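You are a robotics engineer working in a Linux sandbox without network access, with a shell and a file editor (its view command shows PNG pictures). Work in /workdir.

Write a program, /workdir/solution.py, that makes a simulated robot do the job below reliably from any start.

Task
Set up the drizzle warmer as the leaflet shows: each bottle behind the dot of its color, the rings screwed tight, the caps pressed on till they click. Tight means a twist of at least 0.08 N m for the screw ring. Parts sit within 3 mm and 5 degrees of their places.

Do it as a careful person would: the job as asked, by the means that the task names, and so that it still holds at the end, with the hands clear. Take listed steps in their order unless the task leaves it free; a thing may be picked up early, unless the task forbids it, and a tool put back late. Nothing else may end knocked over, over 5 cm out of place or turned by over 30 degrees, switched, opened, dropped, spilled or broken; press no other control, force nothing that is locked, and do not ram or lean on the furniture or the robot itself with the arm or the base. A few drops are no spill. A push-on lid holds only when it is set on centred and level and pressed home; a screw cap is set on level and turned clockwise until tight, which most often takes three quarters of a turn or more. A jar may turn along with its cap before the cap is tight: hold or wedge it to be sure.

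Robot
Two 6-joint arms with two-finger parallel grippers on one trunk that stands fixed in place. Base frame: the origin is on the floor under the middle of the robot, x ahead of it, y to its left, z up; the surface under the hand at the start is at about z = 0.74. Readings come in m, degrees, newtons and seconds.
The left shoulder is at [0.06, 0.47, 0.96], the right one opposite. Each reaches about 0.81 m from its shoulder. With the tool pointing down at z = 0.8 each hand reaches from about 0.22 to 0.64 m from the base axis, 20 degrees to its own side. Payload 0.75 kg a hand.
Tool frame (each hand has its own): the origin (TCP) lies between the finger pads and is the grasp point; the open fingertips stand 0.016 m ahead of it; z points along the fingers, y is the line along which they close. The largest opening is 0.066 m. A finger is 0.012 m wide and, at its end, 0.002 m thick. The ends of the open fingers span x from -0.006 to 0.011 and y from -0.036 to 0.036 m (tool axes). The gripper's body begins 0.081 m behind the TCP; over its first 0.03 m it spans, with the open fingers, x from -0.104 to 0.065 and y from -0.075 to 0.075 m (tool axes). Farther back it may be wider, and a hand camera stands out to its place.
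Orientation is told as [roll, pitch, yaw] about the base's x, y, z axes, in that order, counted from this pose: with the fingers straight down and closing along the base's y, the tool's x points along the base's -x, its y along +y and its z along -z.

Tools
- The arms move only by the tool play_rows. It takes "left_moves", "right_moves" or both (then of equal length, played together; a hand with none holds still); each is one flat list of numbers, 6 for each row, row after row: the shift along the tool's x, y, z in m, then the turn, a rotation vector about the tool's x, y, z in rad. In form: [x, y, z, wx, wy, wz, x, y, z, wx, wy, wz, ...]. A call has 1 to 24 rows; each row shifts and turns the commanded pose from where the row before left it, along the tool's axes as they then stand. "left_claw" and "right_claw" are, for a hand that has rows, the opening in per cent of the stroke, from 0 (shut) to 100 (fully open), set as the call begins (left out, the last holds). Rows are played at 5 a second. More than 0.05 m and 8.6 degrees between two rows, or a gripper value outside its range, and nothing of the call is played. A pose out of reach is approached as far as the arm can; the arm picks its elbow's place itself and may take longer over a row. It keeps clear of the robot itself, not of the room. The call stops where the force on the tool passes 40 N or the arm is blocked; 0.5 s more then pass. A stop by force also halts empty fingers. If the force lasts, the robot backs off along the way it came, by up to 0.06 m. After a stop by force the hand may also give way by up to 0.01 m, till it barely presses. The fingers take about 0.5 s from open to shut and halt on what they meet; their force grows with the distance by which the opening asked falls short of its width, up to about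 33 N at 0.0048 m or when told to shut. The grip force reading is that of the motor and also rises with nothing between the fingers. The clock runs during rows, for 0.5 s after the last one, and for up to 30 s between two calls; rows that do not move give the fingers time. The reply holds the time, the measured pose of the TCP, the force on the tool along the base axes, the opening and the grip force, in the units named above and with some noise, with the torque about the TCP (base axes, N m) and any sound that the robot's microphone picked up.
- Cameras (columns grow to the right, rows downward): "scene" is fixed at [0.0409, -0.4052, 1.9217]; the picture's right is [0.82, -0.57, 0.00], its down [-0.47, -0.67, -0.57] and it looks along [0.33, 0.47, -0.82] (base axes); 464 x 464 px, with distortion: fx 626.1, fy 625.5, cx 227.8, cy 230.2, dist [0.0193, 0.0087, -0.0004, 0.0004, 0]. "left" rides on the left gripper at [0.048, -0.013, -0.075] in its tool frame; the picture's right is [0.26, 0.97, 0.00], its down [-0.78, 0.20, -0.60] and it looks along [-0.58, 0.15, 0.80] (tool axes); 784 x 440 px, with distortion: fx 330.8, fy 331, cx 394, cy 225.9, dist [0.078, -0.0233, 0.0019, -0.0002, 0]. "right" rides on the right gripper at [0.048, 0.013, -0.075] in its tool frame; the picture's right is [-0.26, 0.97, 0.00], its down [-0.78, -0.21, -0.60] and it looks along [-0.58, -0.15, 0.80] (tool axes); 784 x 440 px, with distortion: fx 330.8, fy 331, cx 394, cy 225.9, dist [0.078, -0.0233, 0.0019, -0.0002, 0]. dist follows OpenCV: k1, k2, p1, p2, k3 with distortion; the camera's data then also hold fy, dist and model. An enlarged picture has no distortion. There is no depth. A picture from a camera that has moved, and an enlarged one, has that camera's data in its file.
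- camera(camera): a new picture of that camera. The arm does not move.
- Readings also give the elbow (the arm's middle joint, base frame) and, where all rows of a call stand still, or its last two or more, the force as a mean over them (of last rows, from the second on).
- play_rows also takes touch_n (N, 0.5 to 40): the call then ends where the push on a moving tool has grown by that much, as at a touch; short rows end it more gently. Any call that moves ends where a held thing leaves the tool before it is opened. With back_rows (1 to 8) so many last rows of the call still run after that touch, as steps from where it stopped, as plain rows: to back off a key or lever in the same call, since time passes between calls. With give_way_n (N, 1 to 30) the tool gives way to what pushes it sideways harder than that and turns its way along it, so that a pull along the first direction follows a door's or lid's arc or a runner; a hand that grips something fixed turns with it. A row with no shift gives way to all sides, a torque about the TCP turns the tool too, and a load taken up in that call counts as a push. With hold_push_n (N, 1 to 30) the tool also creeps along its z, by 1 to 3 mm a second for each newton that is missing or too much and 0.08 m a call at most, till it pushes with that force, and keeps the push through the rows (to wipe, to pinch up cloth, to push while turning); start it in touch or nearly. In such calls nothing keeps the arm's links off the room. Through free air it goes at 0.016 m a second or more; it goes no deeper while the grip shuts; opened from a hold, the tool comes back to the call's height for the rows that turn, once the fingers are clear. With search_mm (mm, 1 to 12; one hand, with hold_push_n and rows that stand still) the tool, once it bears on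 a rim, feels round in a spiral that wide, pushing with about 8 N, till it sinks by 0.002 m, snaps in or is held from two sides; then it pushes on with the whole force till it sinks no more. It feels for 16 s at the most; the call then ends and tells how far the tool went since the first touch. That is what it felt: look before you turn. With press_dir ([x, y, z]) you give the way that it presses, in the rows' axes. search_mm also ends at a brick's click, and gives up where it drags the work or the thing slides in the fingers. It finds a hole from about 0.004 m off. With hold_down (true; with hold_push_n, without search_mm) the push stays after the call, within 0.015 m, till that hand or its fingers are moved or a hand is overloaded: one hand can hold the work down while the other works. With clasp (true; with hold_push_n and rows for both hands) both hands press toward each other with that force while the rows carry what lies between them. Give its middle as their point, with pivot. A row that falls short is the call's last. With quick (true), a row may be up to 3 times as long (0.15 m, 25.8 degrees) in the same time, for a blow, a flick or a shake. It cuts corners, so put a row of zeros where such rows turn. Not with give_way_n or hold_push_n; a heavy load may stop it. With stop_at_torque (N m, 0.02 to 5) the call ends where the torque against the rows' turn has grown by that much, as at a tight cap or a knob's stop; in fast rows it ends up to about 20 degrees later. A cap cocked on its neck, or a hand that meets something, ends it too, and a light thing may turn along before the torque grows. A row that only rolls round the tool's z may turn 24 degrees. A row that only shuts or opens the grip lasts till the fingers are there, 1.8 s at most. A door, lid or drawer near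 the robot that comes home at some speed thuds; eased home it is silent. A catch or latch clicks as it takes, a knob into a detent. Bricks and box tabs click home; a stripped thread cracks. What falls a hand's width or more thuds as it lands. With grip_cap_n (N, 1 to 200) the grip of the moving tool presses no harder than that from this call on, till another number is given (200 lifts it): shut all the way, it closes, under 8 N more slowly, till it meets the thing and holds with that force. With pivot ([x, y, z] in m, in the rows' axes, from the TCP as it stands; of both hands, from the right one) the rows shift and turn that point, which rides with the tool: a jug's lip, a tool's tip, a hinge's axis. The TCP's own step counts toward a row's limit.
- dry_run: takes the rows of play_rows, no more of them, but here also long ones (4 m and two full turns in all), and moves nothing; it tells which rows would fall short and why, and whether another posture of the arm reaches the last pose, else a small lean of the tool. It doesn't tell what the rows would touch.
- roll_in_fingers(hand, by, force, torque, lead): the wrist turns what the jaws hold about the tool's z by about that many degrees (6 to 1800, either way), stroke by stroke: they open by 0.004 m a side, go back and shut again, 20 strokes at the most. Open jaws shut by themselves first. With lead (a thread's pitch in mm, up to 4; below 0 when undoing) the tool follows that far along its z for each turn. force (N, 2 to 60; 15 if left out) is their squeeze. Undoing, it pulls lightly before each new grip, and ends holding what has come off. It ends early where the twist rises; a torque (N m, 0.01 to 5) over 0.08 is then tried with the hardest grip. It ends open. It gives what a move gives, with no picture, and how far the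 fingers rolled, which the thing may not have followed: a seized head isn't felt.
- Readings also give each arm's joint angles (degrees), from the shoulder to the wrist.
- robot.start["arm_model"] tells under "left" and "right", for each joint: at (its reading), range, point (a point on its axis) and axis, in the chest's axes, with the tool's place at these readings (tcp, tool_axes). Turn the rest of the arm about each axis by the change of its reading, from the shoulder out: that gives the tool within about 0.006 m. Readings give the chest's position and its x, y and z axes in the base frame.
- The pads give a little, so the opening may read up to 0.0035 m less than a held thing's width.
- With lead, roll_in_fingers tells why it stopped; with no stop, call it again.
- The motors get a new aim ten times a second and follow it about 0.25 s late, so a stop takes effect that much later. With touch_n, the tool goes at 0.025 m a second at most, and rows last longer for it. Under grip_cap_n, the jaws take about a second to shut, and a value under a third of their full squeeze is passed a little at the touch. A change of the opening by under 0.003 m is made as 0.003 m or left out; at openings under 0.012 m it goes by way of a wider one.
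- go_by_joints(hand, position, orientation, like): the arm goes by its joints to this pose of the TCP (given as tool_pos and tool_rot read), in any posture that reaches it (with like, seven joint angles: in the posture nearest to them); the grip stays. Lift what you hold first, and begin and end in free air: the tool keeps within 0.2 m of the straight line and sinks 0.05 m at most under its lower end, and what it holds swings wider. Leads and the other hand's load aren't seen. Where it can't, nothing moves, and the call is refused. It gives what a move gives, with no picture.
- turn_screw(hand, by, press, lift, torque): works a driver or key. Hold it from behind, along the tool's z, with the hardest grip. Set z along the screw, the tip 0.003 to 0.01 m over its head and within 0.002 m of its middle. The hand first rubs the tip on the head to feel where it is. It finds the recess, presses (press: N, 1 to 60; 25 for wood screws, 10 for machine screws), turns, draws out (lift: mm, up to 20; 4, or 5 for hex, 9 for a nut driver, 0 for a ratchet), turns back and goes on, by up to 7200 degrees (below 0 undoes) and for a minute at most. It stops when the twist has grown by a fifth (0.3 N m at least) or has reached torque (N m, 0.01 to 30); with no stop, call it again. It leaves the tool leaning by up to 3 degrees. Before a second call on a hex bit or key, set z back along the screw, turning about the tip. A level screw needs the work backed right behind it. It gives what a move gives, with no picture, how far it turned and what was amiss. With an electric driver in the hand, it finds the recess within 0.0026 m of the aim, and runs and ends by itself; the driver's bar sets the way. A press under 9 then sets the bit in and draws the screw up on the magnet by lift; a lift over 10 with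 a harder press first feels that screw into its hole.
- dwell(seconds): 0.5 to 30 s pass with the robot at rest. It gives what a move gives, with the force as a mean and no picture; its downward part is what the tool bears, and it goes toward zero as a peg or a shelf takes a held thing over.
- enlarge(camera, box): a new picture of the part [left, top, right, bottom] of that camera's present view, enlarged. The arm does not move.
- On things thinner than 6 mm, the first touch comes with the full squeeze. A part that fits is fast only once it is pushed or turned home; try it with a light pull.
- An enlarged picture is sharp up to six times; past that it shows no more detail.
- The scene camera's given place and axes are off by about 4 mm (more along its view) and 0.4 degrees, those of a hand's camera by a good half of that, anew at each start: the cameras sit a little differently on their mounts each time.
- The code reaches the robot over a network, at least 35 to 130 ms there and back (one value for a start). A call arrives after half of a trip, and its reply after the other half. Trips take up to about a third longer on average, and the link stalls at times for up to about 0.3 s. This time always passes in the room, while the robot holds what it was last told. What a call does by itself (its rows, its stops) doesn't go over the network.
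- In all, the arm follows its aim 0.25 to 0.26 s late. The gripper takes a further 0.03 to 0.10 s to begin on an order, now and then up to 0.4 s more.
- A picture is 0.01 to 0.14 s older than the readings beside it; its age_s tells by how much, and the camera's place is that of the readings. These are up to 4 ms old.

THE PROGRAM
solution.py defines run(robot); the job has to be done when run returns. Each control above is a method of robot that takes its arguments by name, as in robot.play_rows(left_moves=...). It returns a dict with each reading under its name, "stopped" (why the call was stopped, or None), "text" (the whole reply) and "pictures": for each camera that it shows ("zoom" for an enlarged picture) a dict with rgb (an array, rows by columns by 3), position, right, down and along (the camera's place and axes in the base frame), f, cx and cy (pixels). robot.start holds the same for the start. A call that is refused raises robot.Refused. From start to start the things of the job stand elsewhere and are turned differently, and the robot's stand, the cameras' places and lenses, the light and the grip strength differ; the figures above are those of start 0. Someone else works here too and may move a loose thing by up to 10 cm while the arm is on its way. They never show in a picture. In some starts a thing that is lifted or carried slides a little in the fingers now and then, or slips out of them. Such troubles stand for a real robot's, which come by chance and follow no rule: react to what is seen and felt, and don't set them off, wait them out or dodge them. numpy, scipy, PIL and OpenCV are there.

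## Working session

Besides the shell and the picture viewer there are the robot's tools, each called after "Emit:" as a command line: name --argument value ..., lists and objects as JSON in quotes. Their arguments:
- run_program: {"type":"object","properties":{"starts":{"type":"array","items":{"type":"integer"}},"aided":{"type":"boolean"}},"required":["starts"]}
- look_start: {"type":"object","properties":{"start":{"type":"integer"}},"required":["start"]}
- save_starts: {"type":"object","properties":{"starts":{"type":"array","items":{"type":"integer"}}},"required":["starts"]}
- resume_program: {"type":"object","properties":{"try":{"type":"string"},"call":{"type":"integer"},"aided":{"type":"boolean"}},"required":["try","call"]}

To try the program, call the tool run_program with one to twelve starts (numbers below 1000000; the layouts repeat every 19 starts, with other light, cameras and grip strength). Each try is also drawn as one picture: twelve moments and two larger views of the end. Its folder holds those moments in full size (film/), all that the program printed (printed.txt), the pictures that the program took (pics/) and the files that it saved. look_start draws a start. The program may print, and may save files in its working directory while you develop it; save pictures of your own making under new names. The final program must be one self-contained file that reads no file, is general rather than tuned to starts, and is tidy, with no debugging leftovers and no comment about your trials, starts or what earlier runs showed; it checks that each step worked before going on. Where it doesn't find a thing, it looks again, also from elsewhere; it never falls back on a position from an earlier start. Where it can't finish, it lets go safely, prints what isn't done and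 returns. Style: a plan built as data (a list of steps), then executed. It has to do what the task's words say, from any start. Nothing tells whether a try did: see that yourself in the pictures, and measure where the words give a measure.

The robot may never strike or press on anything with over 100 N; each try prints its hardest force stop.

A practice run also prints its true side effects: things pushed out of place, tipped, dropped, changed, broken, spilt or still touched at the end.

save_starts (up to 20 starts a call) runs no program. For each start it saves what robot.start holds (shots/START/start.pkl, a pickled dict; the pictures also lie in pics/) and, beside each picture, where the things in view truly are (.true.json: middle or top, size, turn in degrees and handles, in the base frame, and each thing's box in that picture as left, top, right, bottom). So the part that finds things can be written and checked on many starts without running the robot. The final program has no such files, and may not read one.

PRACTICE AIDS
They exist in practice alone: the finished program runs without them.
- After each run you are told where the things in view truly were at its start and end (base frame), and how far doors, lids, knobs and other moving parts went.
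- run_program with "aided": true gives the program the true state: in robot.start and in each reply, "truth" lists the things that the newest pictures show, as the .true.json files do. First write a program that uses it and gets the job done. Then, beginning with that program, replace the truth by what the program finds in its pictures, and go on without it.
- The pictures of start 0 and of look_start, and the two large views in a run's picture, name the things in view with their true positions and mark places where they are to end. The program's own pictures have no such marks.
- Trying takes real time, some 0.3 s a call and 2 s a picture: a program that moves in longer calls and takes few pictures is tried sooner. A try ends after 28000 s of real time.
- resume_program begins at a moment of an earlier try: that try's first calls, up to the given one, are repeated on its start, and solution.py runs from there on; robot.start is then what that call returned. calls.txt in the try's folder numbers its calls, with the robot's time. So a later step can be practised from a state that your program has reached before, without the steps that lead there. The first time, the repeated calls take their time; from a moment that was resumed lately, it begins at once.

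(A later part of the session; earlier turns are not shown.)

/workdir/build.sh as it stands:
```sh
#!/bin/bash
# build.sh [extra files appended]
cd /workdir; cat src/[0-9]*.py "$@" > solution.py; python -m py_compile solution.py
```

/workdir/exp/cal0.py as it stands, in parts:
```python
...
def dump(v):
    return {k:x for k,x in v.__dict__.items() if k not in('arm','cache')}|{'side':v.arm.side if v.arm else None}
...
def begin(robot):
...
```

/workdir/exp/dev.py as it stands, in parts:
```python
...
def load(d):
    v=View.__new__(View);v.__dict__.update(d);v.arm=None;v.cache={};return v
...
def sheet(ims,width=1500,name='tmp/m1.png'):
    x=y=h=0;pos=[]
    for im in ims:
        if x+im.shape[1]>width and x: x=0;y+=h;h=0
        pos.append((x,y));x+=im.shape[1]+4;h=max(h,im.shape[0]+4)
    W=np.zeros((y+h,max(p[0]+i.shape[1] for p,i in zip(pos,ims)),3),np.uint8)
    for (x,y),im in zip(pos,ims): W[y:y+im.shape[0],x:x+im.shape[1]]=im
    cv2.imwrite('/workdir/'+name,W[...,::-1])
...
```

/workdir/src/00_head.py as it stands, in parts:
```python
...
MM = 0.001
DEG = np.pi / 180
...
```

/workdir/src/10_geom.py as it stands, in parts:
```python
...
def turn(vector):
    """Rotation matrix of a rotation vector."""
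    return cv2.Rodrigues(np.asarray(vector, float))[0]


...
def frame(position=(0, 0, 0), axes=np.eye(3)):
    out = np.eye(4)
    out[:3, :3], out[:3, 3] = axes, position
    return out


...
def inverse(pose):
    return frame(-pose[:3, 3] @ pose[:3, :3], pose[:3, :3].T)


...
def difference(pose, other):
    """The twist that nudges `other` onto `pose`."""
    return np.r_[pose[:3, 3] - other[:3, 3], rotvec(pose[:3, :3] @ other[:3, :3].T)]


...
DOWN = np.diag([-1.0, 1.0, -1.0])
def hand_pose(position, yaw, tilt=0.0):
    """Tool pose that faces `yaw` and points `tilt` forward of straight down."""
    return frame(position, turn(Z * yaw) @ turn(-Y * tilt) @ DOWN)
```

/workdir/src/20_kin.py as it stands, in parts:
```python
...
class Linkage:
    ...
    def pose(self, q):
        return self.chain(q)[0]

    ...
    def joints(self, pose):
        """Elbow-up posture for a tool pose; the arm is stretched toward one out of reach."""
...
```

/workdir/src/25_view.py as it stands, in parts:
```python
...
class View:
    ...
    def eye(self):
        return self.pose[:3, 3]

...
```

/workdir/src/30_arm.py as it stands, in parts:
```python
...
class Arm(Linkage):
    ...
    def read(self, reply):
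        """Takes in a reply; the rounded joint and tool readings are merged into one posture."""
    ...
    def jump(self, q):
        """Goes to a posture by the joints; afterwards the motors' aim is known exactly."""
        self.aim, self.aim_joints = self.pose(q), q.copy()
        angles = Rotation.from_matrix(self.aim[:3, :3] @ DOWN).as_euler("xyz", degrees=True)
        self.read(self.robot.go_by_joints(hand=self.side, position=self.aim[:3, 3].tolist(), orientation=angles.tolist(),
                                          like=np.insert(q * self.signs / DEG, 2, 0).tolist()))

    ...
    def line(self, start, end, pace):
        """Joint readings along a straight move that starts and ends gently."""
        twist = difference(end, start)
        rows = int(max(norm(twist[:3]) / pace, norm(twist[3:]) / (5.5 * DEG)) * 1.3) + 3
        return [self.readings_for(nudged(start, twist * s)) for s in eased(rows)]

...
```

Emit:
run_program --starts '[0]' --aided true

```text
start 0: the program ran to its end; ended at 75 s after 45 calls; force stops 0; side effects: none; picture: runs/011_start0/film.png
truly, at the start (base frame, m): drizzle warmer middle [0.533, 0.28, 0.765], turned -90.0 degrees; warmer liner middle [0.406, 0.298, 0.763], turned 91.0 degrees; warmer cover middle [0.308, 0.291, 0.746], turned -91.0 degrees; pink candy bottle middle [0.397, 0.503, 0.795], turned -53.0 degrees; piping nozzle middle [0.581, -0.103, 0.756], turned -163.0 degrees; white candy bottle middle [0.336, 0.449, 0.795], turned 175.0 degrees; piping nozzle middle [0.366, -0.089, 0.756], turned -1.0 degrees; chocolate bottle middle [0.438, 0.562, 0.795], turned -93.0 degrees; piping nozzle middle [0.634, 0.34, 0.756], turned 118.0 degrees; blue candy bottle middle [0.306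, 0.578, 0.795], turned -100.0 degrees; piping nozzle middle [0.311, 0.139, 0.756], turned 145.0 degrees; candy thermometer middle [0.43, 0.65, 0.749], turned 52.0 degrees; screw ring middle [0.393, 0.077, 0.747], turned -114.0 degrees; tip cap middle [0.414, -0.004, 0.749], turned -55.0 degrees; screw ring middle [0.389, 0.142, 0.747], turned -68.0 degrees; tip cap middle [0.295, -0.022, 0.749], turned -92.0 degrees
truly, at the end (base frame, m): drizzle warmer middle [0.534, 0.28, 0.765], turned -90.0 degrees; warmer liner middle [0.546, 0.28, 0.798], turned 90.0 degrees; warmer cover middle [0.308, 0.291, 0.746], turned -91.0 degrees; pink candy bottle middle [0.397, 0.503, 0.795], turned -53.0 degrees; piping nozzle middle [0.581, -0.103, 0.756], turned -163.0 degrees; white candy bottle middle [0.336, 0.449, 0.795], turned 175.0 degrees; piping nozzle middle [0.366, -0.089, 0.756], turned -1.0 degrees; chocolate bottle middle [0.438, 0.562, 0.795], turned -93.0 degrees; piping nozzle middle [0.634, 0.34, 0.756], turned 118.0 degrees; blue candy bottle middle [0.306, 0.578, 0.795], turned -100.0 degrees; piping nozzle middle [0.311, 0.139, 0.756], turned 145.0 degrees; candy thermometer middle [0.43, 0.65, 0.749], turned 52.0 degrees; screw ring middle [0.393, 0.077, 0.747], turned -114.0 degrees; tip cap middle [0.414, -0.004, 0.749], turned -55.0 degrees; screw ring middle [0.389, 0.142, 0.747], turned -68.0 degrees; tip cap middle [0.295, -0.022, 0.749], turned -92.0 degrees
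FIT W [545.91 280.53 739.66] -90.11 [0.   0.01] sup 0.76 [0.12 0.1  0.17 0.07 0.09 0.05]
FIT liner [405.5  299.38 739.63] -88.84 [ 0.01 -0.01] sup 0.34 [0.13 0.15 0.24 0.1  0.1  0.08]
   settle [-0.2  -0.22  0.12  0.06 -0.11 -0.22] [-0.44 -1.13  1.02] 1.21
   settle [-0.01  0.17 -0.1  -0.02 -0.15 -0.1 ] [ 0.64 -0.43 -0.78] 0.77
   settle [ 0.09  0.12 -0.15 -0.15 -0.02  0.2 ] [ 0.84 -0.11 -0.29] 0.84
   settle [ 0.15 -0.04  0.05 -0.17  0.23  0.38] [-0.64  0.95  0.12] 1.15
   settle [-0.11  0.16  0.12  0.09 -0.12 -0.18] [-1.04 -0.01 -1.58] 1.04
grasp [-1.21 -0.31 -0.95  0.   -0.02  0.15]
closed [-1.12 -0.3  -0.77 -0.01 -0.02  0.15] 0.0495 32.9
    warmer liner [0.406, 0.298, 0.763] 91.0 0 {}
    warmer liner [0.405, 0.299, 0.837] 91.0 0 {}
0.0495
FIT held [546.03 279.19 808.84] -90.61 [0.11 0.  ] sup 0.45 [0.28 0.43 0.44 0.29 0.32 0.13]
in hand change [ 0.99 -0.1  -0.15 -0.09 -0.12 -0.18]
FIT W2 [546.26 280.78 739.82] -90.11 [0.01 0.04] sup 0.99 [0.14 0.19 0.28 0.08 0.1  0.14]
   settle [-0.19  0.3  -0.14 -0.03 -0.04 -0.03] [-0.51 -1.78 -2.01] 1.96
   settle [ 0.11  0.08  0.08 -0.02 -0.08  0.13] [ 0.01  1.02 -1.11] 1.02
   settle [-0.08 -0.18  0.14  0.17 -0.04 -0.41] [-0.2   0.    0.94] 0.74
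   settle [-0.04 -0.12  0.16 -0.05 -0.1   0.  ] [-0.38 -0.46  0.29] 0.63
   settle [-0.04  0.16 -0.17 -0.23  0.06 -0.17] [-0.19 -1.35 -0.65] 1.48
hover [ 1.35 -0.18  1.35 -0.12 -0.18  0.21]
    warmer liner [0.546, 0.28, 0.815] 90.0 0 {}
-3 [ 1.07 -0.87 -0.45 -0.23 -0.2   0.18] [-3.0, 2.4, 6.4] clock: 72.2 | left joints allow a turn about the tool's z of: [100.0, -240.0]
    drizzle warmer [0.533, 0.28, 0.765] -90.0 0 {}
    warmer liner [0.546, 0.28, 0.813] 90.0 0 {}
    warmer liner [0.546, 0.28, 0.798] 90.0 45 {}
```

```bash
cd /workdir && for r in 005 006 007; do echo == $r; awk '/^def run/,0' runs/${r}_start0/solution.py | cut -c1-220; head -c 5000 runs/${r}_start0/printed.txt; done
```

```text
== 005
def run(robot):
    h='left';A=Arm(robot,h);log=[]
    def jgo(qs,**kw):
        rows=[]
        for q in qs:
            p,R=fk(h,q);rows+=list(A.R.T@(p-A.p))+list(Rot.from_matrix(A.R.T@R).as_rotvec());A.p,A.R=p,R
        r=robot.play_rows(left_moves=[float(x) for x in rows],**kw)
        return r
    for p,tilt in (([.30,.45,.95],0),([.45,.3,.95],0),([.52,.2,.95],0),([.58,.12,.92],35)):
        A.go(p,ori(h,p,tilt));q0=ik(h,A.p,A.R)
        for step in (.1,.4):
            k=0
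            seq=[1]*int(1.6/step)+[-1]*int(3.2/step)+[1]*int(3.2/step)+[-1]*int(1.6/step)
            if step==.1 and tilt==0 and p[0]!=.45: continue
            for s in seq:
                k+=s;q=q0+D(step)*k*np.array([1,1,-1,1,1,1]);r=jgo([q]);log.append((p,step,q,{k:v for k,v in r.items() if k!='pictures'}))
    pickle.dump(log,open('log.pkl','wb'))
== 006
def run(robot):
    h='left';A=Arm(robot,h)
    np.set_printoptions(precision=2,suppress=True,linewidth=200,floatmode='fixed',sign=' ')
    def jgo(qs,**kw):
        rows=[]
        for q in qs:
            p,R=fk(h,q);rows+=list(A.R.T@(p-A.p))+list(Rot.from_matrix(A.R.T@R).as_rotvec());A.p,A.R=p,R
        r=robot.play_rows(left_moves=[float(x) for x in rows],**kw)
        return r
    rng=np.random.default_rng(0)
    for p,tilt in (([.5,.25,.95],25),):
        A.go(p,ori(h,p,tilt));q0=ik(h,A.p,A.R)
        d=D(np.array([1,1.8,1.3,1,1,1]))
        pats={'step':[-1,-1,0],'step2':[-2,-2,0],'ramp2':[-2,-2,-1,0],'ease':[-2,-2,-1,-.4,-.1,0],'slow':[-1.5,-1.5,-1.2,-.9,-.6,-.3,0],
              'dither':[-1,.8,-.65,.5,-.4,.3,-.2,.12,-.06,0],'dither2':[-.8,.7,-.6,.52,-.45,.39,-.34,.29,-.25,.21,-.17,.13,-.1,.07,-.04,0]}
        for name,pat in pats.items():
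            E=[];X=[]
            for k in range(9):
                q=q0+D(rng.normal(size=6)*.1)
                r=jgo([q+d*x for x in pat]);pp,RR=pose(r,h);E.append(np.degrees(q-ik(h,pp,RR)));X.append((pp-A.p)*1e3)
            r=robot.dwell(seconds=1)
            print(name,np.mean(E[1:],0),np.std(E[1:],0),np.std(X[1:],0),(pose(r,h)[0]-pp)*1e3)
step [ 0.06  0.44  0.50  0.12  0.05  0.04] [ 0.15  0.12  0.16  0.30  0.30  0.31] [ 0.42  0.69  1.29] [-0.10  0.60 -0.50]
Traceback (most recent call last):
  File "solution.py", line 67, in run
    r=jgo([q+d*x for x in pat]);pp,RR=pose(r,h);E.append(np.degrees(q-ik(h,pp,RR)));X.append((pp-A.p)*1e3)
  File "solution.py", line 55, in jgo
    r=robot.play_rows(left_moves=[float(x) for x in rows],**kw)
Refused: row 1 steps farther than a row can; nothing moved
== 007
def run(robot):
    h='left';A=Arm(robot,h)
    np.set_printoptions(precision=2,suppress=True,linewidth=200,floatmode='fixed',sign=' ')
    def jgo(qs,**kw):
        rows=[]
        for q in qs:
            p,R=fk(h,q);rows+=list(A.R.T@(p-A.p))+list(Rot.from_matrix(A.R.T@R).as_rotvec());A.p,A.R=p,R
        r=robot.play_rows(left_moves=[float(x) for x in rows],**kw)
        return r
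    rng=np.random.default_rng(0)
    for p,tilt in (([.5,.25,.95],25),):
        A.go(p,ori(h,p,tilt));q0=ik(h,A.p,A.R)
        d=D(np.array([1,1.8,-1.3,1,1,1]))
        pats={'step':[-1,-1,0],'step2':[-2,-2,0],'ramp2':[-2,-2,-1,0],'ease':[-2,-2,-1,-.4,-.1,0],'slow':[-1.5,-1.5,-1.2,-.9,-.6,-.3,0],
              'dither':[-1,.8,-.65,.5,-.4,.3,-.2,.12,-.06,0],'dither2':[-.8,.7,-.6,.52,-.45,.39,-.34,.29,-.25,.21,-.17,.13,-.1,.07,-.04,0]}
        for name,pat in pats.items():
            E=[];X=[]
            for k in range(9):
                q=q0+D(rng.normal(size=6)*.1)
                r=jgo([q+d*x for x in pat]);pp,RR=pose(r,h);E.append(np.degrees(q-ik(h,pp,RR)));X.append((pp-A.p)*1e3)
            r=robot.dwell(seconds=1)
            print(name,np.mean(E[1:],0),np.std(E[1:],0),np.std(X[1:],0),np.mean(X[1:],0),(pose(r,h)[0]-pp)*1e3)
step [ 0.04  0.40 -0.52  0.21  0.13  0.02] [ 0.09  0.08  0.14  0.12  0.20  0.22] [ 0.42  0.42  1.00] [-2.29  0.19  0.33] [ 0.30  0.00  0.20]
step2 [-0.02  0.55 -0.60  0.20  0.07  0.13] [ 0.14  0.15  0.21  0.23  0.24  0.27] [ 0.48  1.01  1.07] [-2.58  0.92  1.01] [ 1.00  0.00 -0.10]
ramp2 [ 0.09  0.46 -0.61  0.16  0.15  0.07] [ 0.05  0.15  0.21  0.22  0.21  0.28] [ 0.61  0.32  0.31] [-2.73  0.13  0.25] [ 0.50 -0.20  0.30]
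ease [ 0.11  0.52 -0.66  0.12  0.12  0.04] [ 0.09  0.06  0.12  0.20  0.11  0.23] [ 0.32  0.43  0.30] [-3.10  0.18  0.46] [ 0.40 -0.10  0.20]
slow [ 0.21  0.55 -0.66  0.01  0.01  0.30] [ 0.10  0.10  0.13  0.14  0.16  0.20] [ 0.44  0.48  0.30] [-3.67 -0.16  0.54] [ 0.20 -0.10  0.20]
dither [ 0.03  0.06 -0.15 -0.06 -0.39  0.01] [ 0.04  0.09  0.12  0.11  0.14  0.15] [ 0.56  0.65  1.04] [-1.82  0.75 -1.02] [ 0.00  0.00  0.00]
dither2 [ 0.11 -0.04 -0.05 -0.26 -0.39  0.32] [ 0.08  0.07  0.10  0.24  0.11  0.30] [ 0.47  0.65  0.50] [-1.48  0.35 -1.20] [ 0.00  0.00  0.00]
```

```bash
cd /workdir && cat > exp/h1.py <<'E'
exec(open('/workdir/exp/dev.py').read())
class Rb: pass
r=Rb();r.start=pickle.load(open('shots/0/start.pkl','rb'));a=Arm(r,'left')
L=pickle.load(open('runs/005_start0/log.pkl','rb'))
rows=[]
for p,step,q,rep in L:
    if step==.1 and p[0]==.45: a.read(rep);rows.append(np.r_[q,a.q])
rows=np.array(rows)/DEG;rows-=np.tile(rows[0,:6],2)
im=np.full((6*260,1400,3),255,np.uint8)
for j in range(6):
    for k,col in((j,(0,0,255)),(j+6,(255,0,0))):
        pts=np.c_[np.arange(len(rows))*14+20,130+260*j-rows[:,k]*60].astype(int);cv2.polylines(im,[pts],False,col,1,cv2.LINE_AA)
        for x in pts: cv2.circle(im,tuple(x.tolist()),2,col,-1)
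sheet([im])
E
python exp/h1.py
```

```text
(no output)
```

View /workdir/tmp/m1.png

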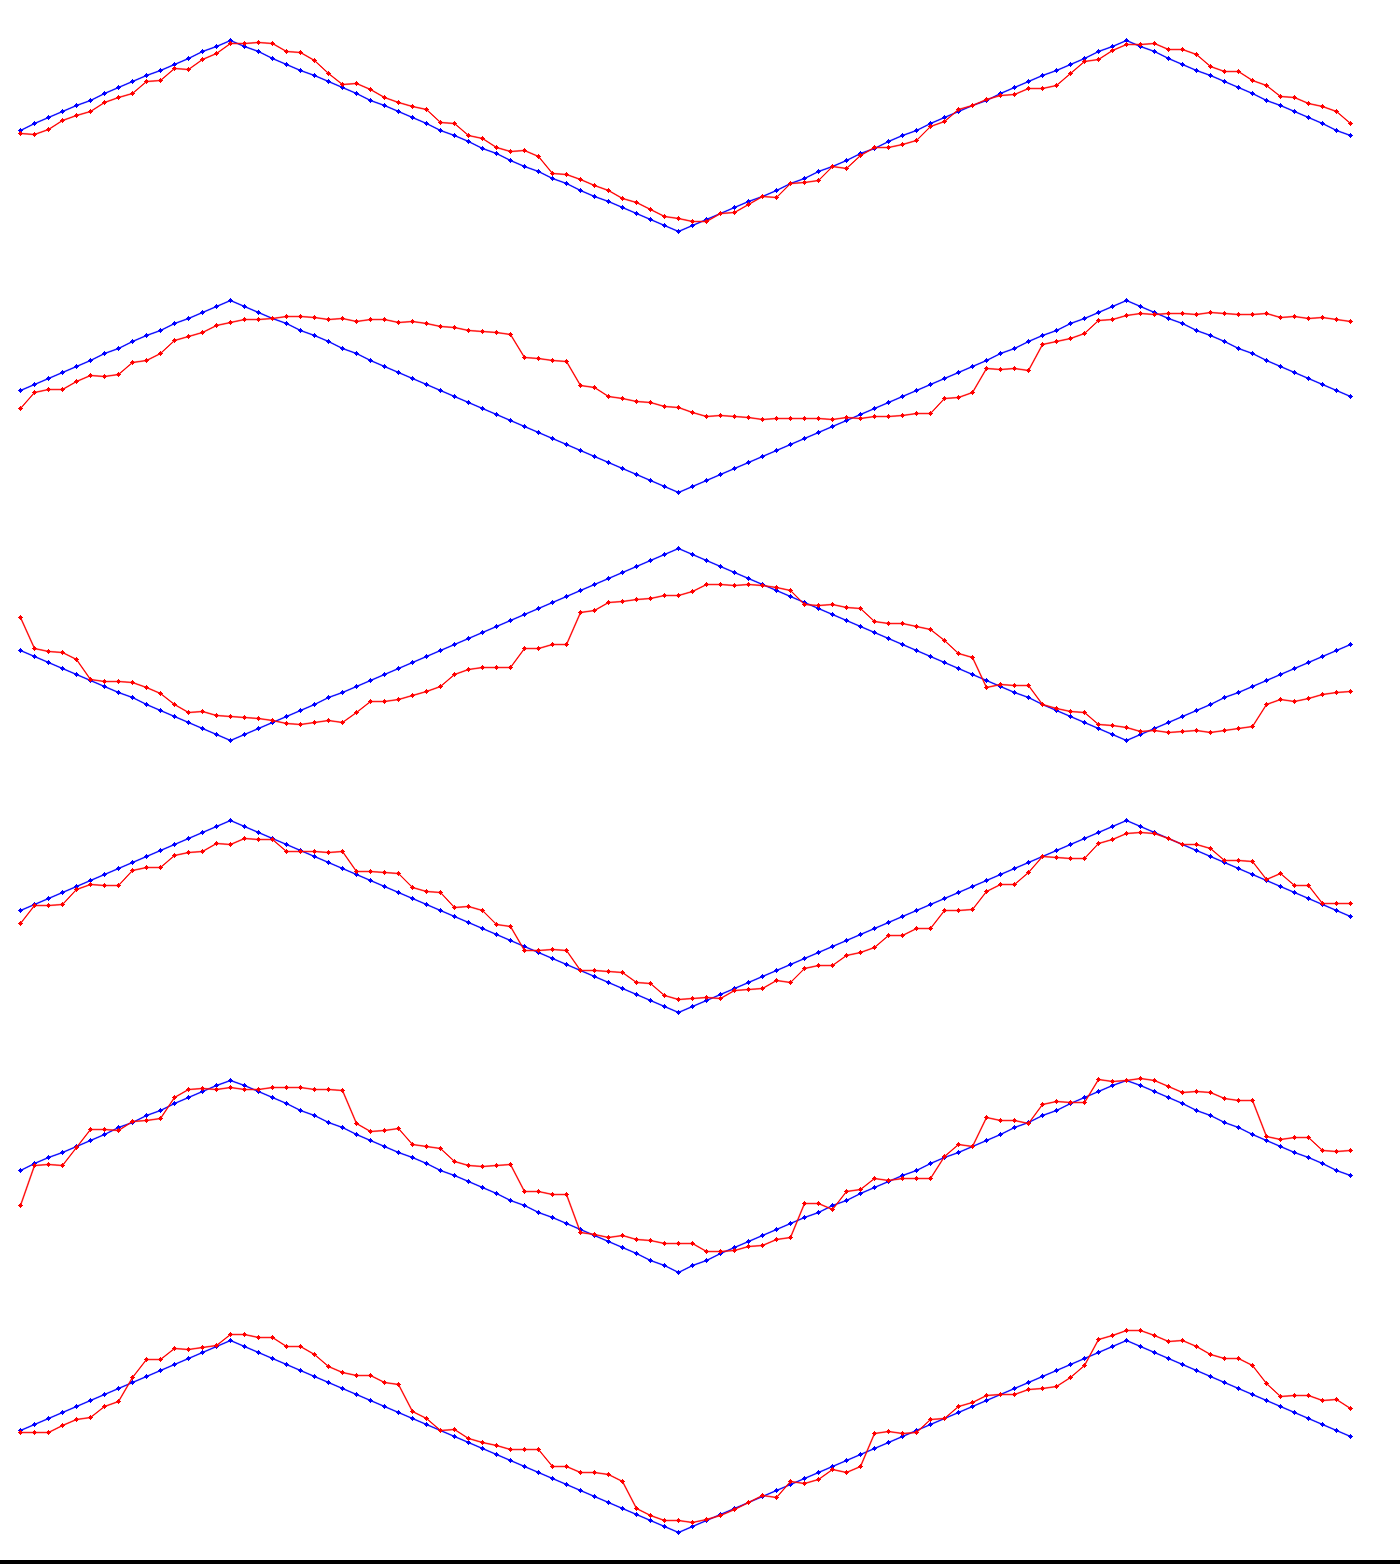

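```bash
cd /workdir && cat > exp/h2.py <<'E'
exec(open('/workdir/exp/dev.py').read())
class Rb: pass
r=Rb();r.start=pickle.load(open('shots/0/start.pkl','rb'));a=Arm(r,'left')
L=pickle.load(open('runs/005_start0/log.pkl','rb'))
for k in('right_tool_pos','right_tool_rot','right_joint angles'): print(k,np.std([l[3][k] for l in L[5:]],0)*(1000 if 'pos' in k else 1))
for p,step,q,rep in [l for l in L if l[1]==.1 and l[0][0]==.45][20:75]:
    a.read(rep);print((q-a.q)/DEG,difference(a.pose(q),a.pose(a.q))/np.r_[[MM]*3,[DEG]*3],rep['left_wrist_force'],rep['left_wrist_torque'])
E
python exp/h2.py
```

```text
right_tool_pos [ 0.10  0.02  0.26]
right_tool_rot [ 0.00  0.03  0.03]
right_joint angles [ 0.00  0.03  0.00  0.02  0.02  0.03  0.00]
[-0.30 -0.23  0.23  0.03 -0.37 -0.39] [-0.60 -2.04  0.51 -0.11 -0.36  0.07] [-0.6, 0.7, 0.5] [0.22, 0.21, -0.01]
[-0.25 -0.31  0.31 -0.07 -0.44 -0.36] [-0.74 -1.99  0.74 -0.23 -0.39  0.12] [-0.2, -0.3, 0.1] [0.2, 0.23, -0.05]
[-0.14 -0.37  0.37 -0.17 -0.55 -0.26] [-0.47 -1.54  0.87 -0.36 -0.45  0.16] [-1.4, 0.6, -1.7] [0.07, -0.04, -0.02]
[-0.06 -0.49  0.50 -0.27 -0.63 -0.27] [-0.68 -1.19  1.11 -0.48 -0.48  0.27] [-2.7, 1.7, -2.1] [0.07, -0.12, -0.04]
[-0.17 -0.55  0.44 -0.03 -0.17 -0.31] [-1.91 -0.73  1.86 -0.13 -0.24  0.15] [11.7, -3.8, 1.5] [0.14, 0.22, -0.05]
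[-0.18 -0.67  0.37 -0.14 -0.15 -0.41] [-1.73 -1.18  3.19 -0.29 -0.38  0.27] [11.5, -4.5, 1.3] [0.2, 0.19, -0.07]
[-0.13 -0.77  0.45 -0.22 -0.26 -0.40] [-1.77 -1.13  3.43 -0.41 -0.45  0.32] [7.9, -3.7, -0.3] [0.15, 0.12, -0.01]
[-0.15 -0.82  0.52 -0.31 -0.39 -0.46] [-1.83 -1.58  3.47 -0.54 -0.52  0.39] [8.0, -1.8, -1.0] [0.04, -0.09, -0.04]
[-0.18 -0.95  0.55 -0.17 -0.23 -0.10] [-2.36 -1.11  4.30 -0.40 -0.51 -0.04] [14.2, -5.8, 1.6] [0.24, 0.25, -0.03]
[-0.24 -1.01  0.59 -0.21 -0.30 -0.09] [-2.52 -1.65  4.54 -0.46 -0.58 -0.10] [12.4, -4.4, 0.1] [0.2, 0.26, -0.05]
[-0.13 -1.06  0.60 -0.30 -0.36  0.02] [-2.15 -1.19  4.87 -0.59 -0.64 -0.06] [12.1, -5.1, 0.8] [0.21, 0.21, -0.03]
[-0.21 -1.13  0.50 -0.15 -0.24 -0.11] [-2.11 -1.33  5.91 -0.48 -0.74 -0.06] [15.6, -6.3, 1.2] [0.2, 0.24, -0.02]
[-0.11 -1.20  0.52 -0.25 -0.27 -0.06] [-1.95 -0.96  6.26 -0.60 -0.76  0.02] [14.5, -6.9, -0.2] [0.18, 0.24, -0.04]
[-0.16 -1.28  0.60 -0.30 -0.35 -0.09] [-2.20 -1.39  6.49 -0.68 -0.83  0.02] [12.8, -5.5, -0.5] [0.17, 0.2, -0.02]
[-0.11 -1.35  0.70 -0.17 -0.47 -0.15] [-1.96 -0.63  6.53 -0.60 -0.96  0.09] [8.7, -5.1, -1.2] [0.15, 0.17, -0.03]
[-0.15 -1.42  0.80 -0.23 -0.59 -0.17] [-2.22 -1.05  6.58 -0.69 -1.02  0.09] [12.2, -4.4, -1.5] [0.12, -0.01, -0.04]
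[-0.26 -1.14  0.58  0.07 -0.24 -0.28] [-2.36 -0.79  5.52 -0.26 -0.75  0.01] [14.4, -6.0, 0.8] [0.19, 0.27, -0.01]
[-0.25 -1.23  0.67 -0.03 -0.34 -0.38] [-2.52 -1.01  5.76 -0.39 -0.81  0.14] [12.7, -6.2, -0.2] [0.13, 0.17, -0.02]
[-0.08 -1.29  0.71 -0.14 -0.39 -0.19] [-2.18 -0.13  6.00 -0.51 -0.82  0.16] [13.2, -6.3, -0.2] [0.14, 0.17, -0.03]
[-0.16 -1.37  0.81 -0.23 -0.50 -0.28] [-2.65 -0.95  6.14 -0.64 -0.87  0.20] [13.2, -5.8, -0.9] [0.17, 0.16, -0.04]
[-0.17 -1.07  0.38  0.01  0.05 -0.30] [-2.22 -0.37  5.97 -0.25 -0.58  0.12] [14.6, -6.4, 0.4] [0.24, 0.21, -0.08]
[-0.17 -1.14  0.45 -0.08 -0.03 -0.39] [-2.38 -0.59  6.22 -0.37 -0.62  0.25] [12.7, -5.3, -0.1] [0.13, 0.13, -0.05]
[-0.20 -1.09  0.40 -0.18 -0.08 -0.46] [-2.25 -1.21  6.06 -0.47 -0.62  0.31] [14.4, -6.0, 1.1] [0.18, 0.27, -0.08]
[-0.16 -1.16  0.49 -0.26 -0.20 -0.44] [-2.24 -1.22  6.11 -0.59 -0.68  0.36] [11.3, -4.7, 0.2] [0.14, 0.1, -0.06]
[-0.19 -1.21  0.56 -0.18 -0.25 -0.09] [-2.40 -1.13  6.15 -0.54 -0.74 -0.05] [14.5, -6.8, 0.3] [0.24, 0.23, -0.01]
[-0.17 -1.29  0.64 -0.28 -0.33 -0.08] [-2.57 -1.25  6.39 -0.65 -0.78 -0.01] [12.1, -5.6, 0.4] [0.17, 0.13, -0.02]
[-0.15 -1.33  0.69 -0.18 -0.37 -0.10] [-2.47 -0.74  6.34 -0.58 -0.84  0.00] [13.5, -5.7, 0.9] [0.22, 0.26, -0.1]
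[-0.22 -1.41  0.79 -0.22 -0.48 -0.19] [-2.86 -1.26  6.48 -0.65 -0.91  0.04] [11.5, -5.0, -0.8] [0.19, 0.16, -0.04]
[-0.07 -1.22  0.63 -0.12 -0.38 -0.07] [-1.86 -0.15  5.84 -0.51 -0.83  0.04] [15.3, -6.8, 0.9] [0.18, 0.23, -0.04]
[ 0.03 -1.06  0.41 -0.04 -0.15 -0.01] [-1.18  0.66  5.79 -0.37 -0.71  0.06] [13.9, -7.6, 0.6] [0.2, 0.26, -0.01]
[-0.00 -0.97  0.30  0.07 -0.04  0.02] [-1.01  0.67  5.64 -0.24 -0.67 -0.04] [6.4, -3.5, -2.8] [0.07, -0.09, -0.01]
[ 0.07 -0.86  0.22  0.04  0.05  0.03] [-0.73  1.07  5.21 -0.22 -0.55  0.03] [3.3, -1.5, -3.1] [-0.17, -0.25, 0.06]
[ 0.04 -0.74  0.11  0.12  0.07  0.01] [-0.36  0.90  4.86 -0.12 -0.55 -0.01] [1.9, -0.3, -3.9] [-0.22, -0.24, 0.09]
[ 0.01 -0.61  0.02  0.21  0.16 -0.00] [-0.19  0.92  4.42  0.00 -0.48 -0.05] [1.5, -0.5, -3.6] [-0.14, -0.27, 0.07]
[ 0.12 -0.52 -0.05  0.17  0.16  0.13] [ 0.38  1.43  4.08 -0.02 -0.44 -0.06] [0.8, -0.1, -3.1] [-0.08, 0.04, 0.06]
[-0.01 -0.43 -0.09  0.30  0.22 -0.04] [ 0.14  0.94  3.64  0.14 -0.39 -0.06] [-2.0, 0.8, -3.3] [-0.12, -0.04, 0.05]
[ 0.07 -0.32  0.03  0.17 -0.24  0.09] [ 1.11  0.67  2.20 -0.07 -0.55 -0.06] [-6.6, 2.8, -2.9] [-0.14, -0.11, 0.04]
[ 0.14 -0.23 -0.04  0.22 -0.14  0.13] [ 1.38  1.29  1.86  0.03 -0.46 -0.05] [-2.9, 1.5, -1.0] [0.04, 0.32, 0.05]
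[ 0.01 -0.11 -0.16  0.33  0.05  0.06] [ 1.03  0.82  1.62  0.20 -0.33 -0.15] [0.4, -0.8, -0.7] [0.02, 0.33, 0.02]
[ 0.14 -0.04 -0.22  0.26 -0.13  0.20] [ 2.20  1.14  1.38  0.07 -0.46 -0.13] [-8.2, 4.7, -4.1] [-0.19, -0.21, 0.03]
[ 0.02  0.07 -0.29  0.31 -0.08  0.20] [ 2.05  0.38  0.94  0.15 -0.40 -0.27] [-8.3, 3.3, -2.6] [-0.15, -0.04, 0.04]
[-0.00  0.14 -0.17  0.32 -0.17 -0.25] [ 1.71  0.40 -0.20  0.20 -0.30  0.16] [-11.9, 4.3, -2.1] [-0.25, -0.24, 0.02]
[ 0.09  0.24 -0.25  0.23 -0.02 -0.17] [ 1.76  0.83 -0.55  0.19 -0.11  0.20] [-12.8, 4.8, -3.1] [-0.21, -0.22, 0.03]
[ 0.14  0.32 -0.34  0.32  0.05 -0.05] [ 2.19  1.37 -0.69  0.30 -0.09  0.10] [-10.7, 3.5, -2.2] [-0.09, -0.04, 0.01]
[ 0.18  0.38 -0.38  0.30  0.15  0.04] [ 2.14  1.62 -0.92  0.33  0.02  0.06] [-10.2, 3.8, -2.3] [-0.1, 0.02, 0.07]
[ 0.04  0.49 -0.44  0.41  0.24 -0.08] [ 1.80  1.04 -1.45  0.48  0.12  0.01] [-6.1, 2.4, 0.2] [-0.03, 0.08, 0.04]
[ 0.05  0.35 -0.35  0.20 -0.03  0.02] [ 2.04  0.28 -0.80  0.17 -0.11 -0.02] [-12.3, 4.9, -2.8] [-0.22, -0.26, 0.08]
[-0.05  0.42 -0.24  0.30 -0.12 -0.08] [ 1.66  0.03 -1.93  0.29 -0.06 -0.05] [-12.7, 4.5, -3.5] [-0.21, -0.25, 0.05]
[-0.01  0.44 -0.28  0.40  0.01 -0.06] [ 1.70  0.68 -1.86  0.42  0.00 -0.05] [-12.1, 5.4, -2.5] [-0.18, -0.16, 0.02]
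[-0.00  0.15  0.12  0.19 -0.37 -0.07] [ 0.86  0.32 -1.71  0.13 -0.16  0.01] [-9.6, 4.2, -2.0] [-0.15, -0.1, 0.0]
[ 0.02  0.25 -0.02  0.18 -0.23  0.00] [ 1.07  0.37 -1.76  0.16 -0.06 -0.04] [-3.7, 2.3, 0.8] [-0.02, 0.31, 0.05]
[ 0.12  0.34 -0.11  0.28 -0.12  0.10] [ 1.51  1.32 -2.00  0.29  0.00 -0.07] [-3.9, 0.8, 0.4] [0.04, 0.27, 0.05]
[ 0.11  0.47 -0.21  0.18  0.02  0.12] [ 1.34  0.97 -2.42  0.27  0.19 -0.07] [-7.5, 2.7, -0.4] [-0.04, 0.1, 0.06]
[ 0.21  0.14  0.00  0.02 -0.18  0.21] [ 1.16  1.23 -1.05 -0.01 -0.04 -0.01] [-12.1, 4.5, -3.6] [-0.22, -0.24, 0.01]
[ 0.25  0.19 -0.02  0.12 -0.15  0.28] [ 1.38  1.88 -1.30  0.11 -0.02 -0.06] [-8.9, 3.4, -1.5] [-0.23, -0.23, 0.06]
```

```bash
cd /workdir && cat > exp/h2.py <<'E'
exec(open('/workdir/exp/dev.py').read())
class Rb: pass
r=Rb();r.start=pickle.load(open('shots/0/start.pkl','rb'));a=Arm(r,'left')
L=pickle.load(open('runs/005_start0/log.pkl','rb'))
rows=[]
ts=lambda P:np.r_[P[:3,3]/MM/8,Rotation.from_matrix(P[:3,:3]@DOWN).as_euler('xyz',degrees=True)]
ims=[]
for px in (.45,.58):
  rows=[]
  for p,step,q,rep in L:
    if step==.1 and p[0]==px: a.read(rep);rows.append(np.r_[ts(a.pose(q)),ts(a.pose(a.q))])
  rows=np.array(rows);print(rows[0]);rows-=np.tile(np.r_[rows[0,:3],rows[0,3:6].round()],2)
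  im=np.full((6*260,800,3),255,np.uint8)
  for j in range(6):
    sc=110/abs(rows[:,[j,j+6]]).max()
    for g in np.arange(-6,6,.5):
        if abs(g*sc)<125: cv2.line(im,(0,int(130+260*j-g*sc)),(800,int(130+260*j-g*sc)),(210,210,210))
    for k,col in((j,(0,0,255)),(j+6,(255,0,0))):
        pts=np.c_[np.arange(len(rows))*8+10,130+260*j-rows[:,k]*sc].astype(int);cv2.polylines(im,[pts],False,col,1,cv2.LINE_AA)
        for x in pts: cv2.circle(im,tuple(x.tolist()),2,col,-1)
  ims.append(im)
sheet(ims,1700)
E
python exp/h2.py
```

```text
[ 56.27  37.64 118.75   0.10   0.10 -23.58  56.15  37.53 118.70  -0.12  -0.27 -23.54]
[ 72.56  15.16 114.97   0.19 -34.90 -34.06  72.64  15.09 114.36   0.20 -34.17 -34.13]
```

View /workdir/tmp/m1.png

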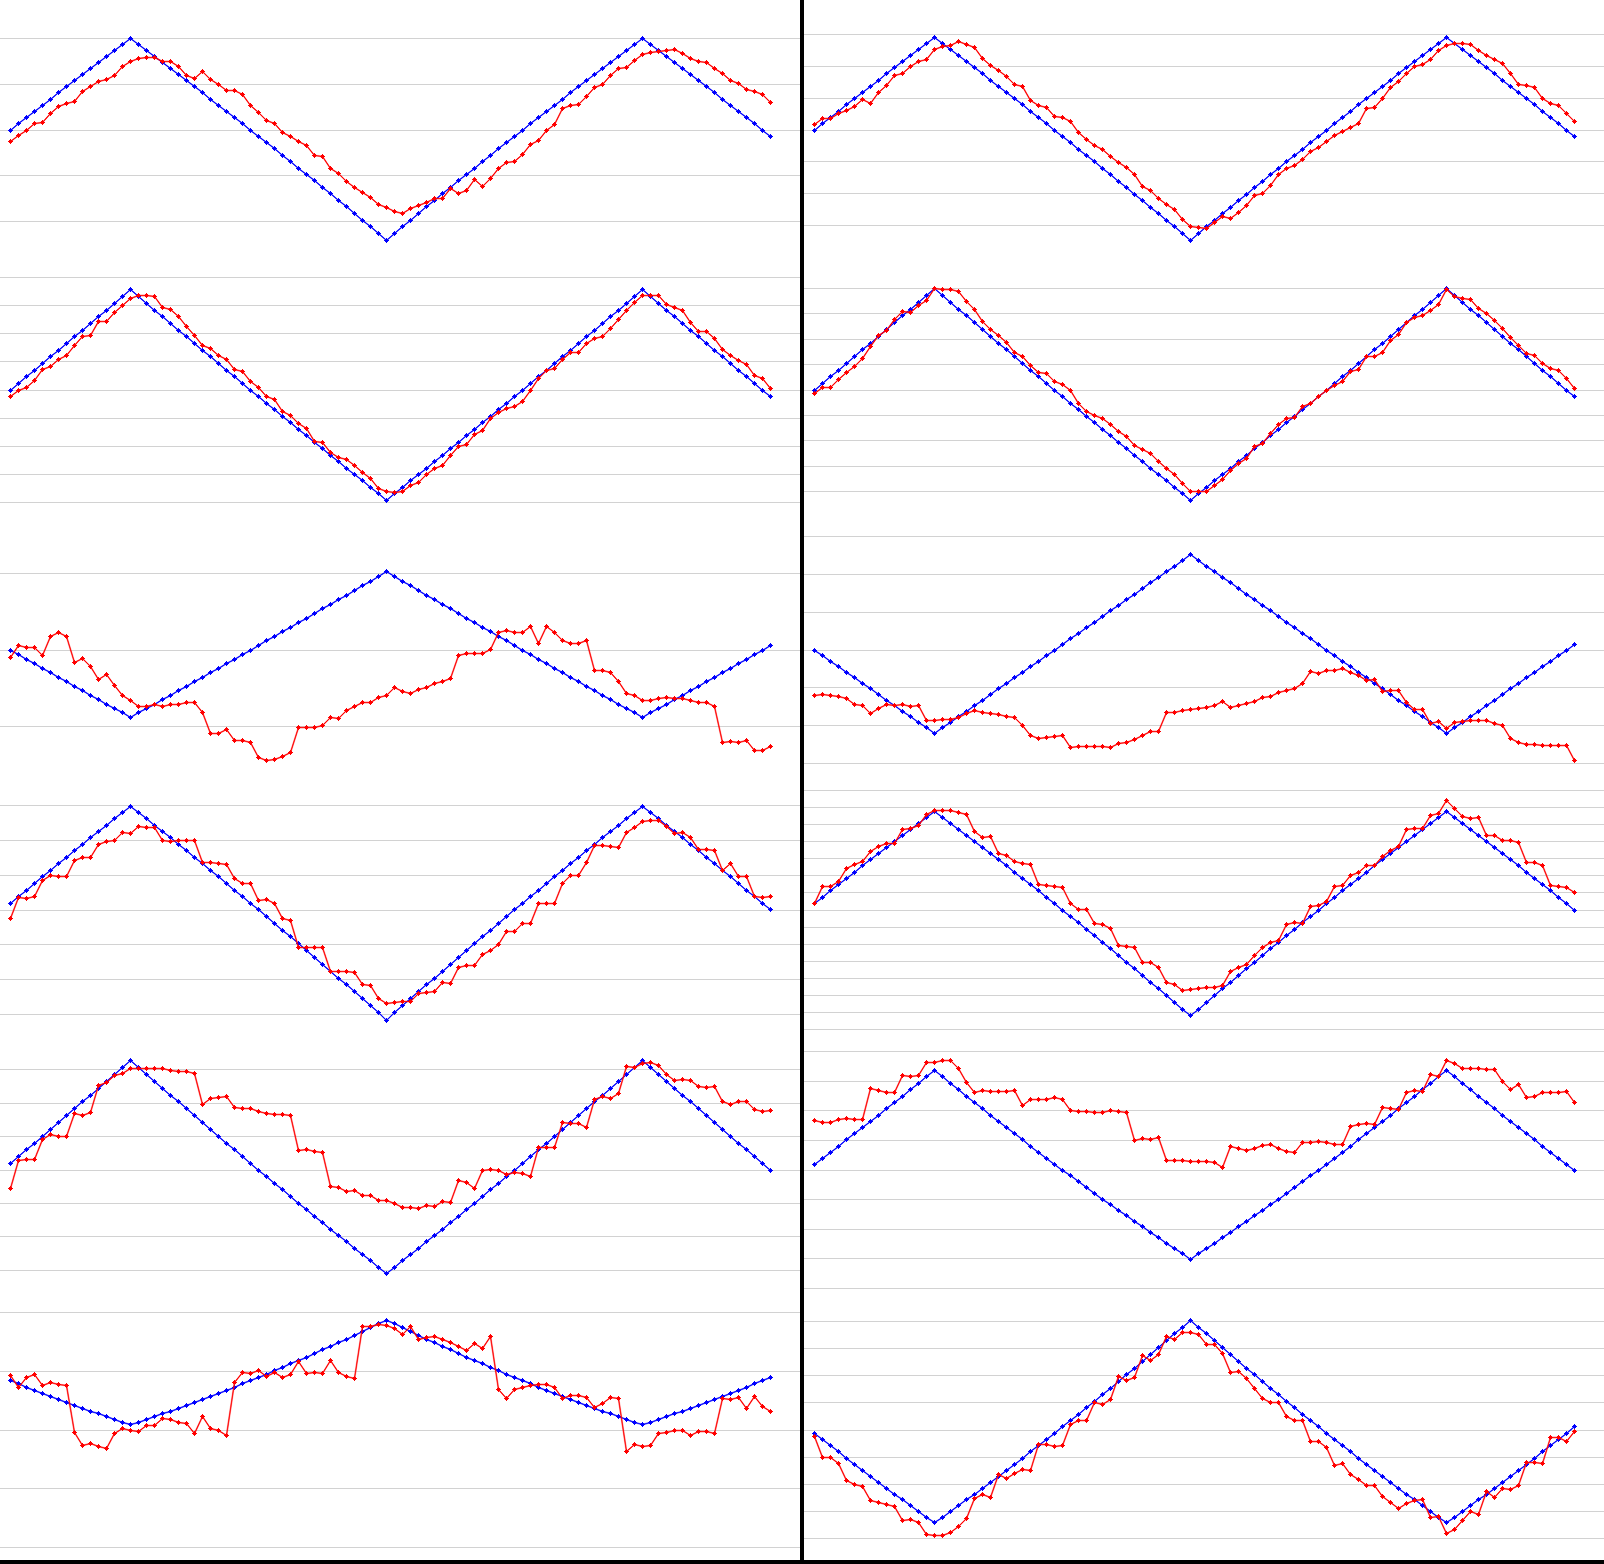

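```bash
cd /workdir
cat > exp/x_q.py <<'E'
def run(robot):
    L,R=begin(robot);log=[]
    def raw(tag,row):
        r=robot.play_rows(left_moves=[float(x) for x in row]);L.read(r);L.aim=L.aim@frame(row[:3],turn(row[3:]));log.append((tag,L.aim,L.pose(L.q),L.q,r['left_wrist_force'],r['left_wrist_torque']))
    for k,P in enumerate((hand_pose([.45,.47,.95],0),hand_pose([.5,.3,.95],-50*DEG,30*DEG))):
        L.jump(L.joints(P))
        for ax,st,n in ((5,.06*DEG,25),(3,.06*DEG,25),(1,.15*MM,25))[:3-k]:
            for s in [1]*n+[-1]*n:
                row=np.zeros(6);row[ax]=s*st;raw((k,ax),row)
    pickle.dump(log,open('log.pkl','wb'))
E
./build.sh exp/cal0.py exp/x_q.py
```

```text
(no output)
```

Emit:
run_program --starts '[0]' --aided true

```text
start 0: the program ran to its end; ended at 194 s after 254 calls; force stops 0; side effects: none; picture: runs/012_start0/film.png
truly, at the start (base frame, m): drizzle warmer middle [0.533, 0.28, 0.765], turned -90.0 degrees; warmer liner middle [0.406, 0.298, 0.763], turned 91.0 degrees; warmer cover middle [0.308, 0.291, 0.746], turned -91.0 degrees; pink candy bottle middle [0.397, 0.503, 0.795], turned -53.0 degrees; piping nozzle middle [0.581, -0.103, 0.756], turned -163.0 degrees; white candy bottle middle [0.336, 0.449, 0.795], turned 175.0 degrees; piping nozzle middle [0.366, -0.089, 0.756], turned -1.0 degrees; chocolate bottle middle [0.438, 0.562, 0.795], turned -93.0 degrees; piping nozzle middle [0.634, 0.34, 0.756], turned 118.0 degrees; blue candy bottle middle [0.306, 0.578, 0.795], turned -100.0 degrees; piping nozzle middle [0.311, 0.139, 0.756], turned 145.0 degrees; candy thermometer middle [0.43, 0.65, 0.749], turned 52.0 degrees; screw ring middle [0.393, 0.077, 0.747], turned -114.0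 degrees; tip cap middle [0.414, -0.004, 0.749], turned -55.0 degrees; screw ring middle [0.389, 0.142, 0.747], turned -68.0 degrees; tip cap middle [0.295, -0.022, 0.749], turned -92.0 degrees
truly, at the end (base frame, m): drizzle warmer middle [0.533, 0.28, 0.765], turned -90.0 degrees; warmer liner middle [0.406, 0.298, 0.763], turned 91.0 degrees; warmer cover middle [0.308, 0.291, 0.746], turned -91.0 degrees; pink candy bottle middle [0.397, 0.503, 0.795], turned -53.0 degrees; piping nozzle middle [0.581, -0.103, 0.756], turned -163.0 degrees; white candy bottle middle [0.336, 0.449, 0.795], turned 175.0 degrees; piping nozzle middle [0.366, -0.089, 0.756], turned -1.0 degrees; chocolate bottle middle [0.438, 0.562, 0.795], turned -93.0 degrees; piping nozzle middle [0.634, 0.34, 0.756], turned 118.0 degrees; blue candy bottle middle [0.306, 0.578, 0.795], turned -100.0 degrees; piping nozzle middle [0.311, 0.139, 0.756], turned 145.0 degrees; candy thermometer middle [0.43, 0.65, 0.749], turned 52.0 degrees; screw ring middle [0.393, 0.077, 0.747], turned -114.0 degrees; tip cap middle [0.414, -0.004, 0.749], turned -55.0 degrees; screw ring middle [0.389, 0.142, 0.747], turned -68.0 degrees; tip cap middle [0.295, -0.022, 0.749], turned -92.0 degrees
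```

```bash
cd /workdir && cat > exp/h3.py <<'E'
exec(open('/workdir/exp/dev.py').read())
L=pickle.load(open('runs/012_start0/log.pkl','rb'));ims=[]
for tag in dict.fromkeys(l[0] for l in L):
  S=[l for l in L if l[0]==tag];P=S[0][1]
  ts=lambda T:difference(inverse(P)@T,np.eye(4))/np.r_[[MM]*3,[DEG]*3]
  rows=np.array([np.r_[ts(l[1]),ts(l[2])] for l in S]);rows[:,6:]-=rows[:,6:].mean(0)-rows[:,:6].mean(0)
  im=np.full((6*220,320,3),255,np.uint8)
  for j in range(6):
    sc=(40 if j<3 else 110);o=rows[:,j].mean()
    for g in np.arange(-6,6,.5):
        if abs((g-o)*sc)<108: cv2.line(im,(0,int(110+220*j-(g-o)*sc)),(800,int(110+220*j-(g-o)*sc)),(210,210,210))
    for k,col in((j,(0,0,255)),(j+6,(255,0,0))):
        pts=np.c_[np.arange(len(rows))*6+10,110+220*j-(rows[:,k]-o)*sc].astype(int);cv2.polylines(im,[pts],False,col,1,cv2.LINE_AA)
        for x in pts: cv2.circle(im,tuple(x.tolist()),2,col,-1)
  ims.append(im)
sheet(ims,1700)
E
python exp/h3.py
```

```text
(no output)
```

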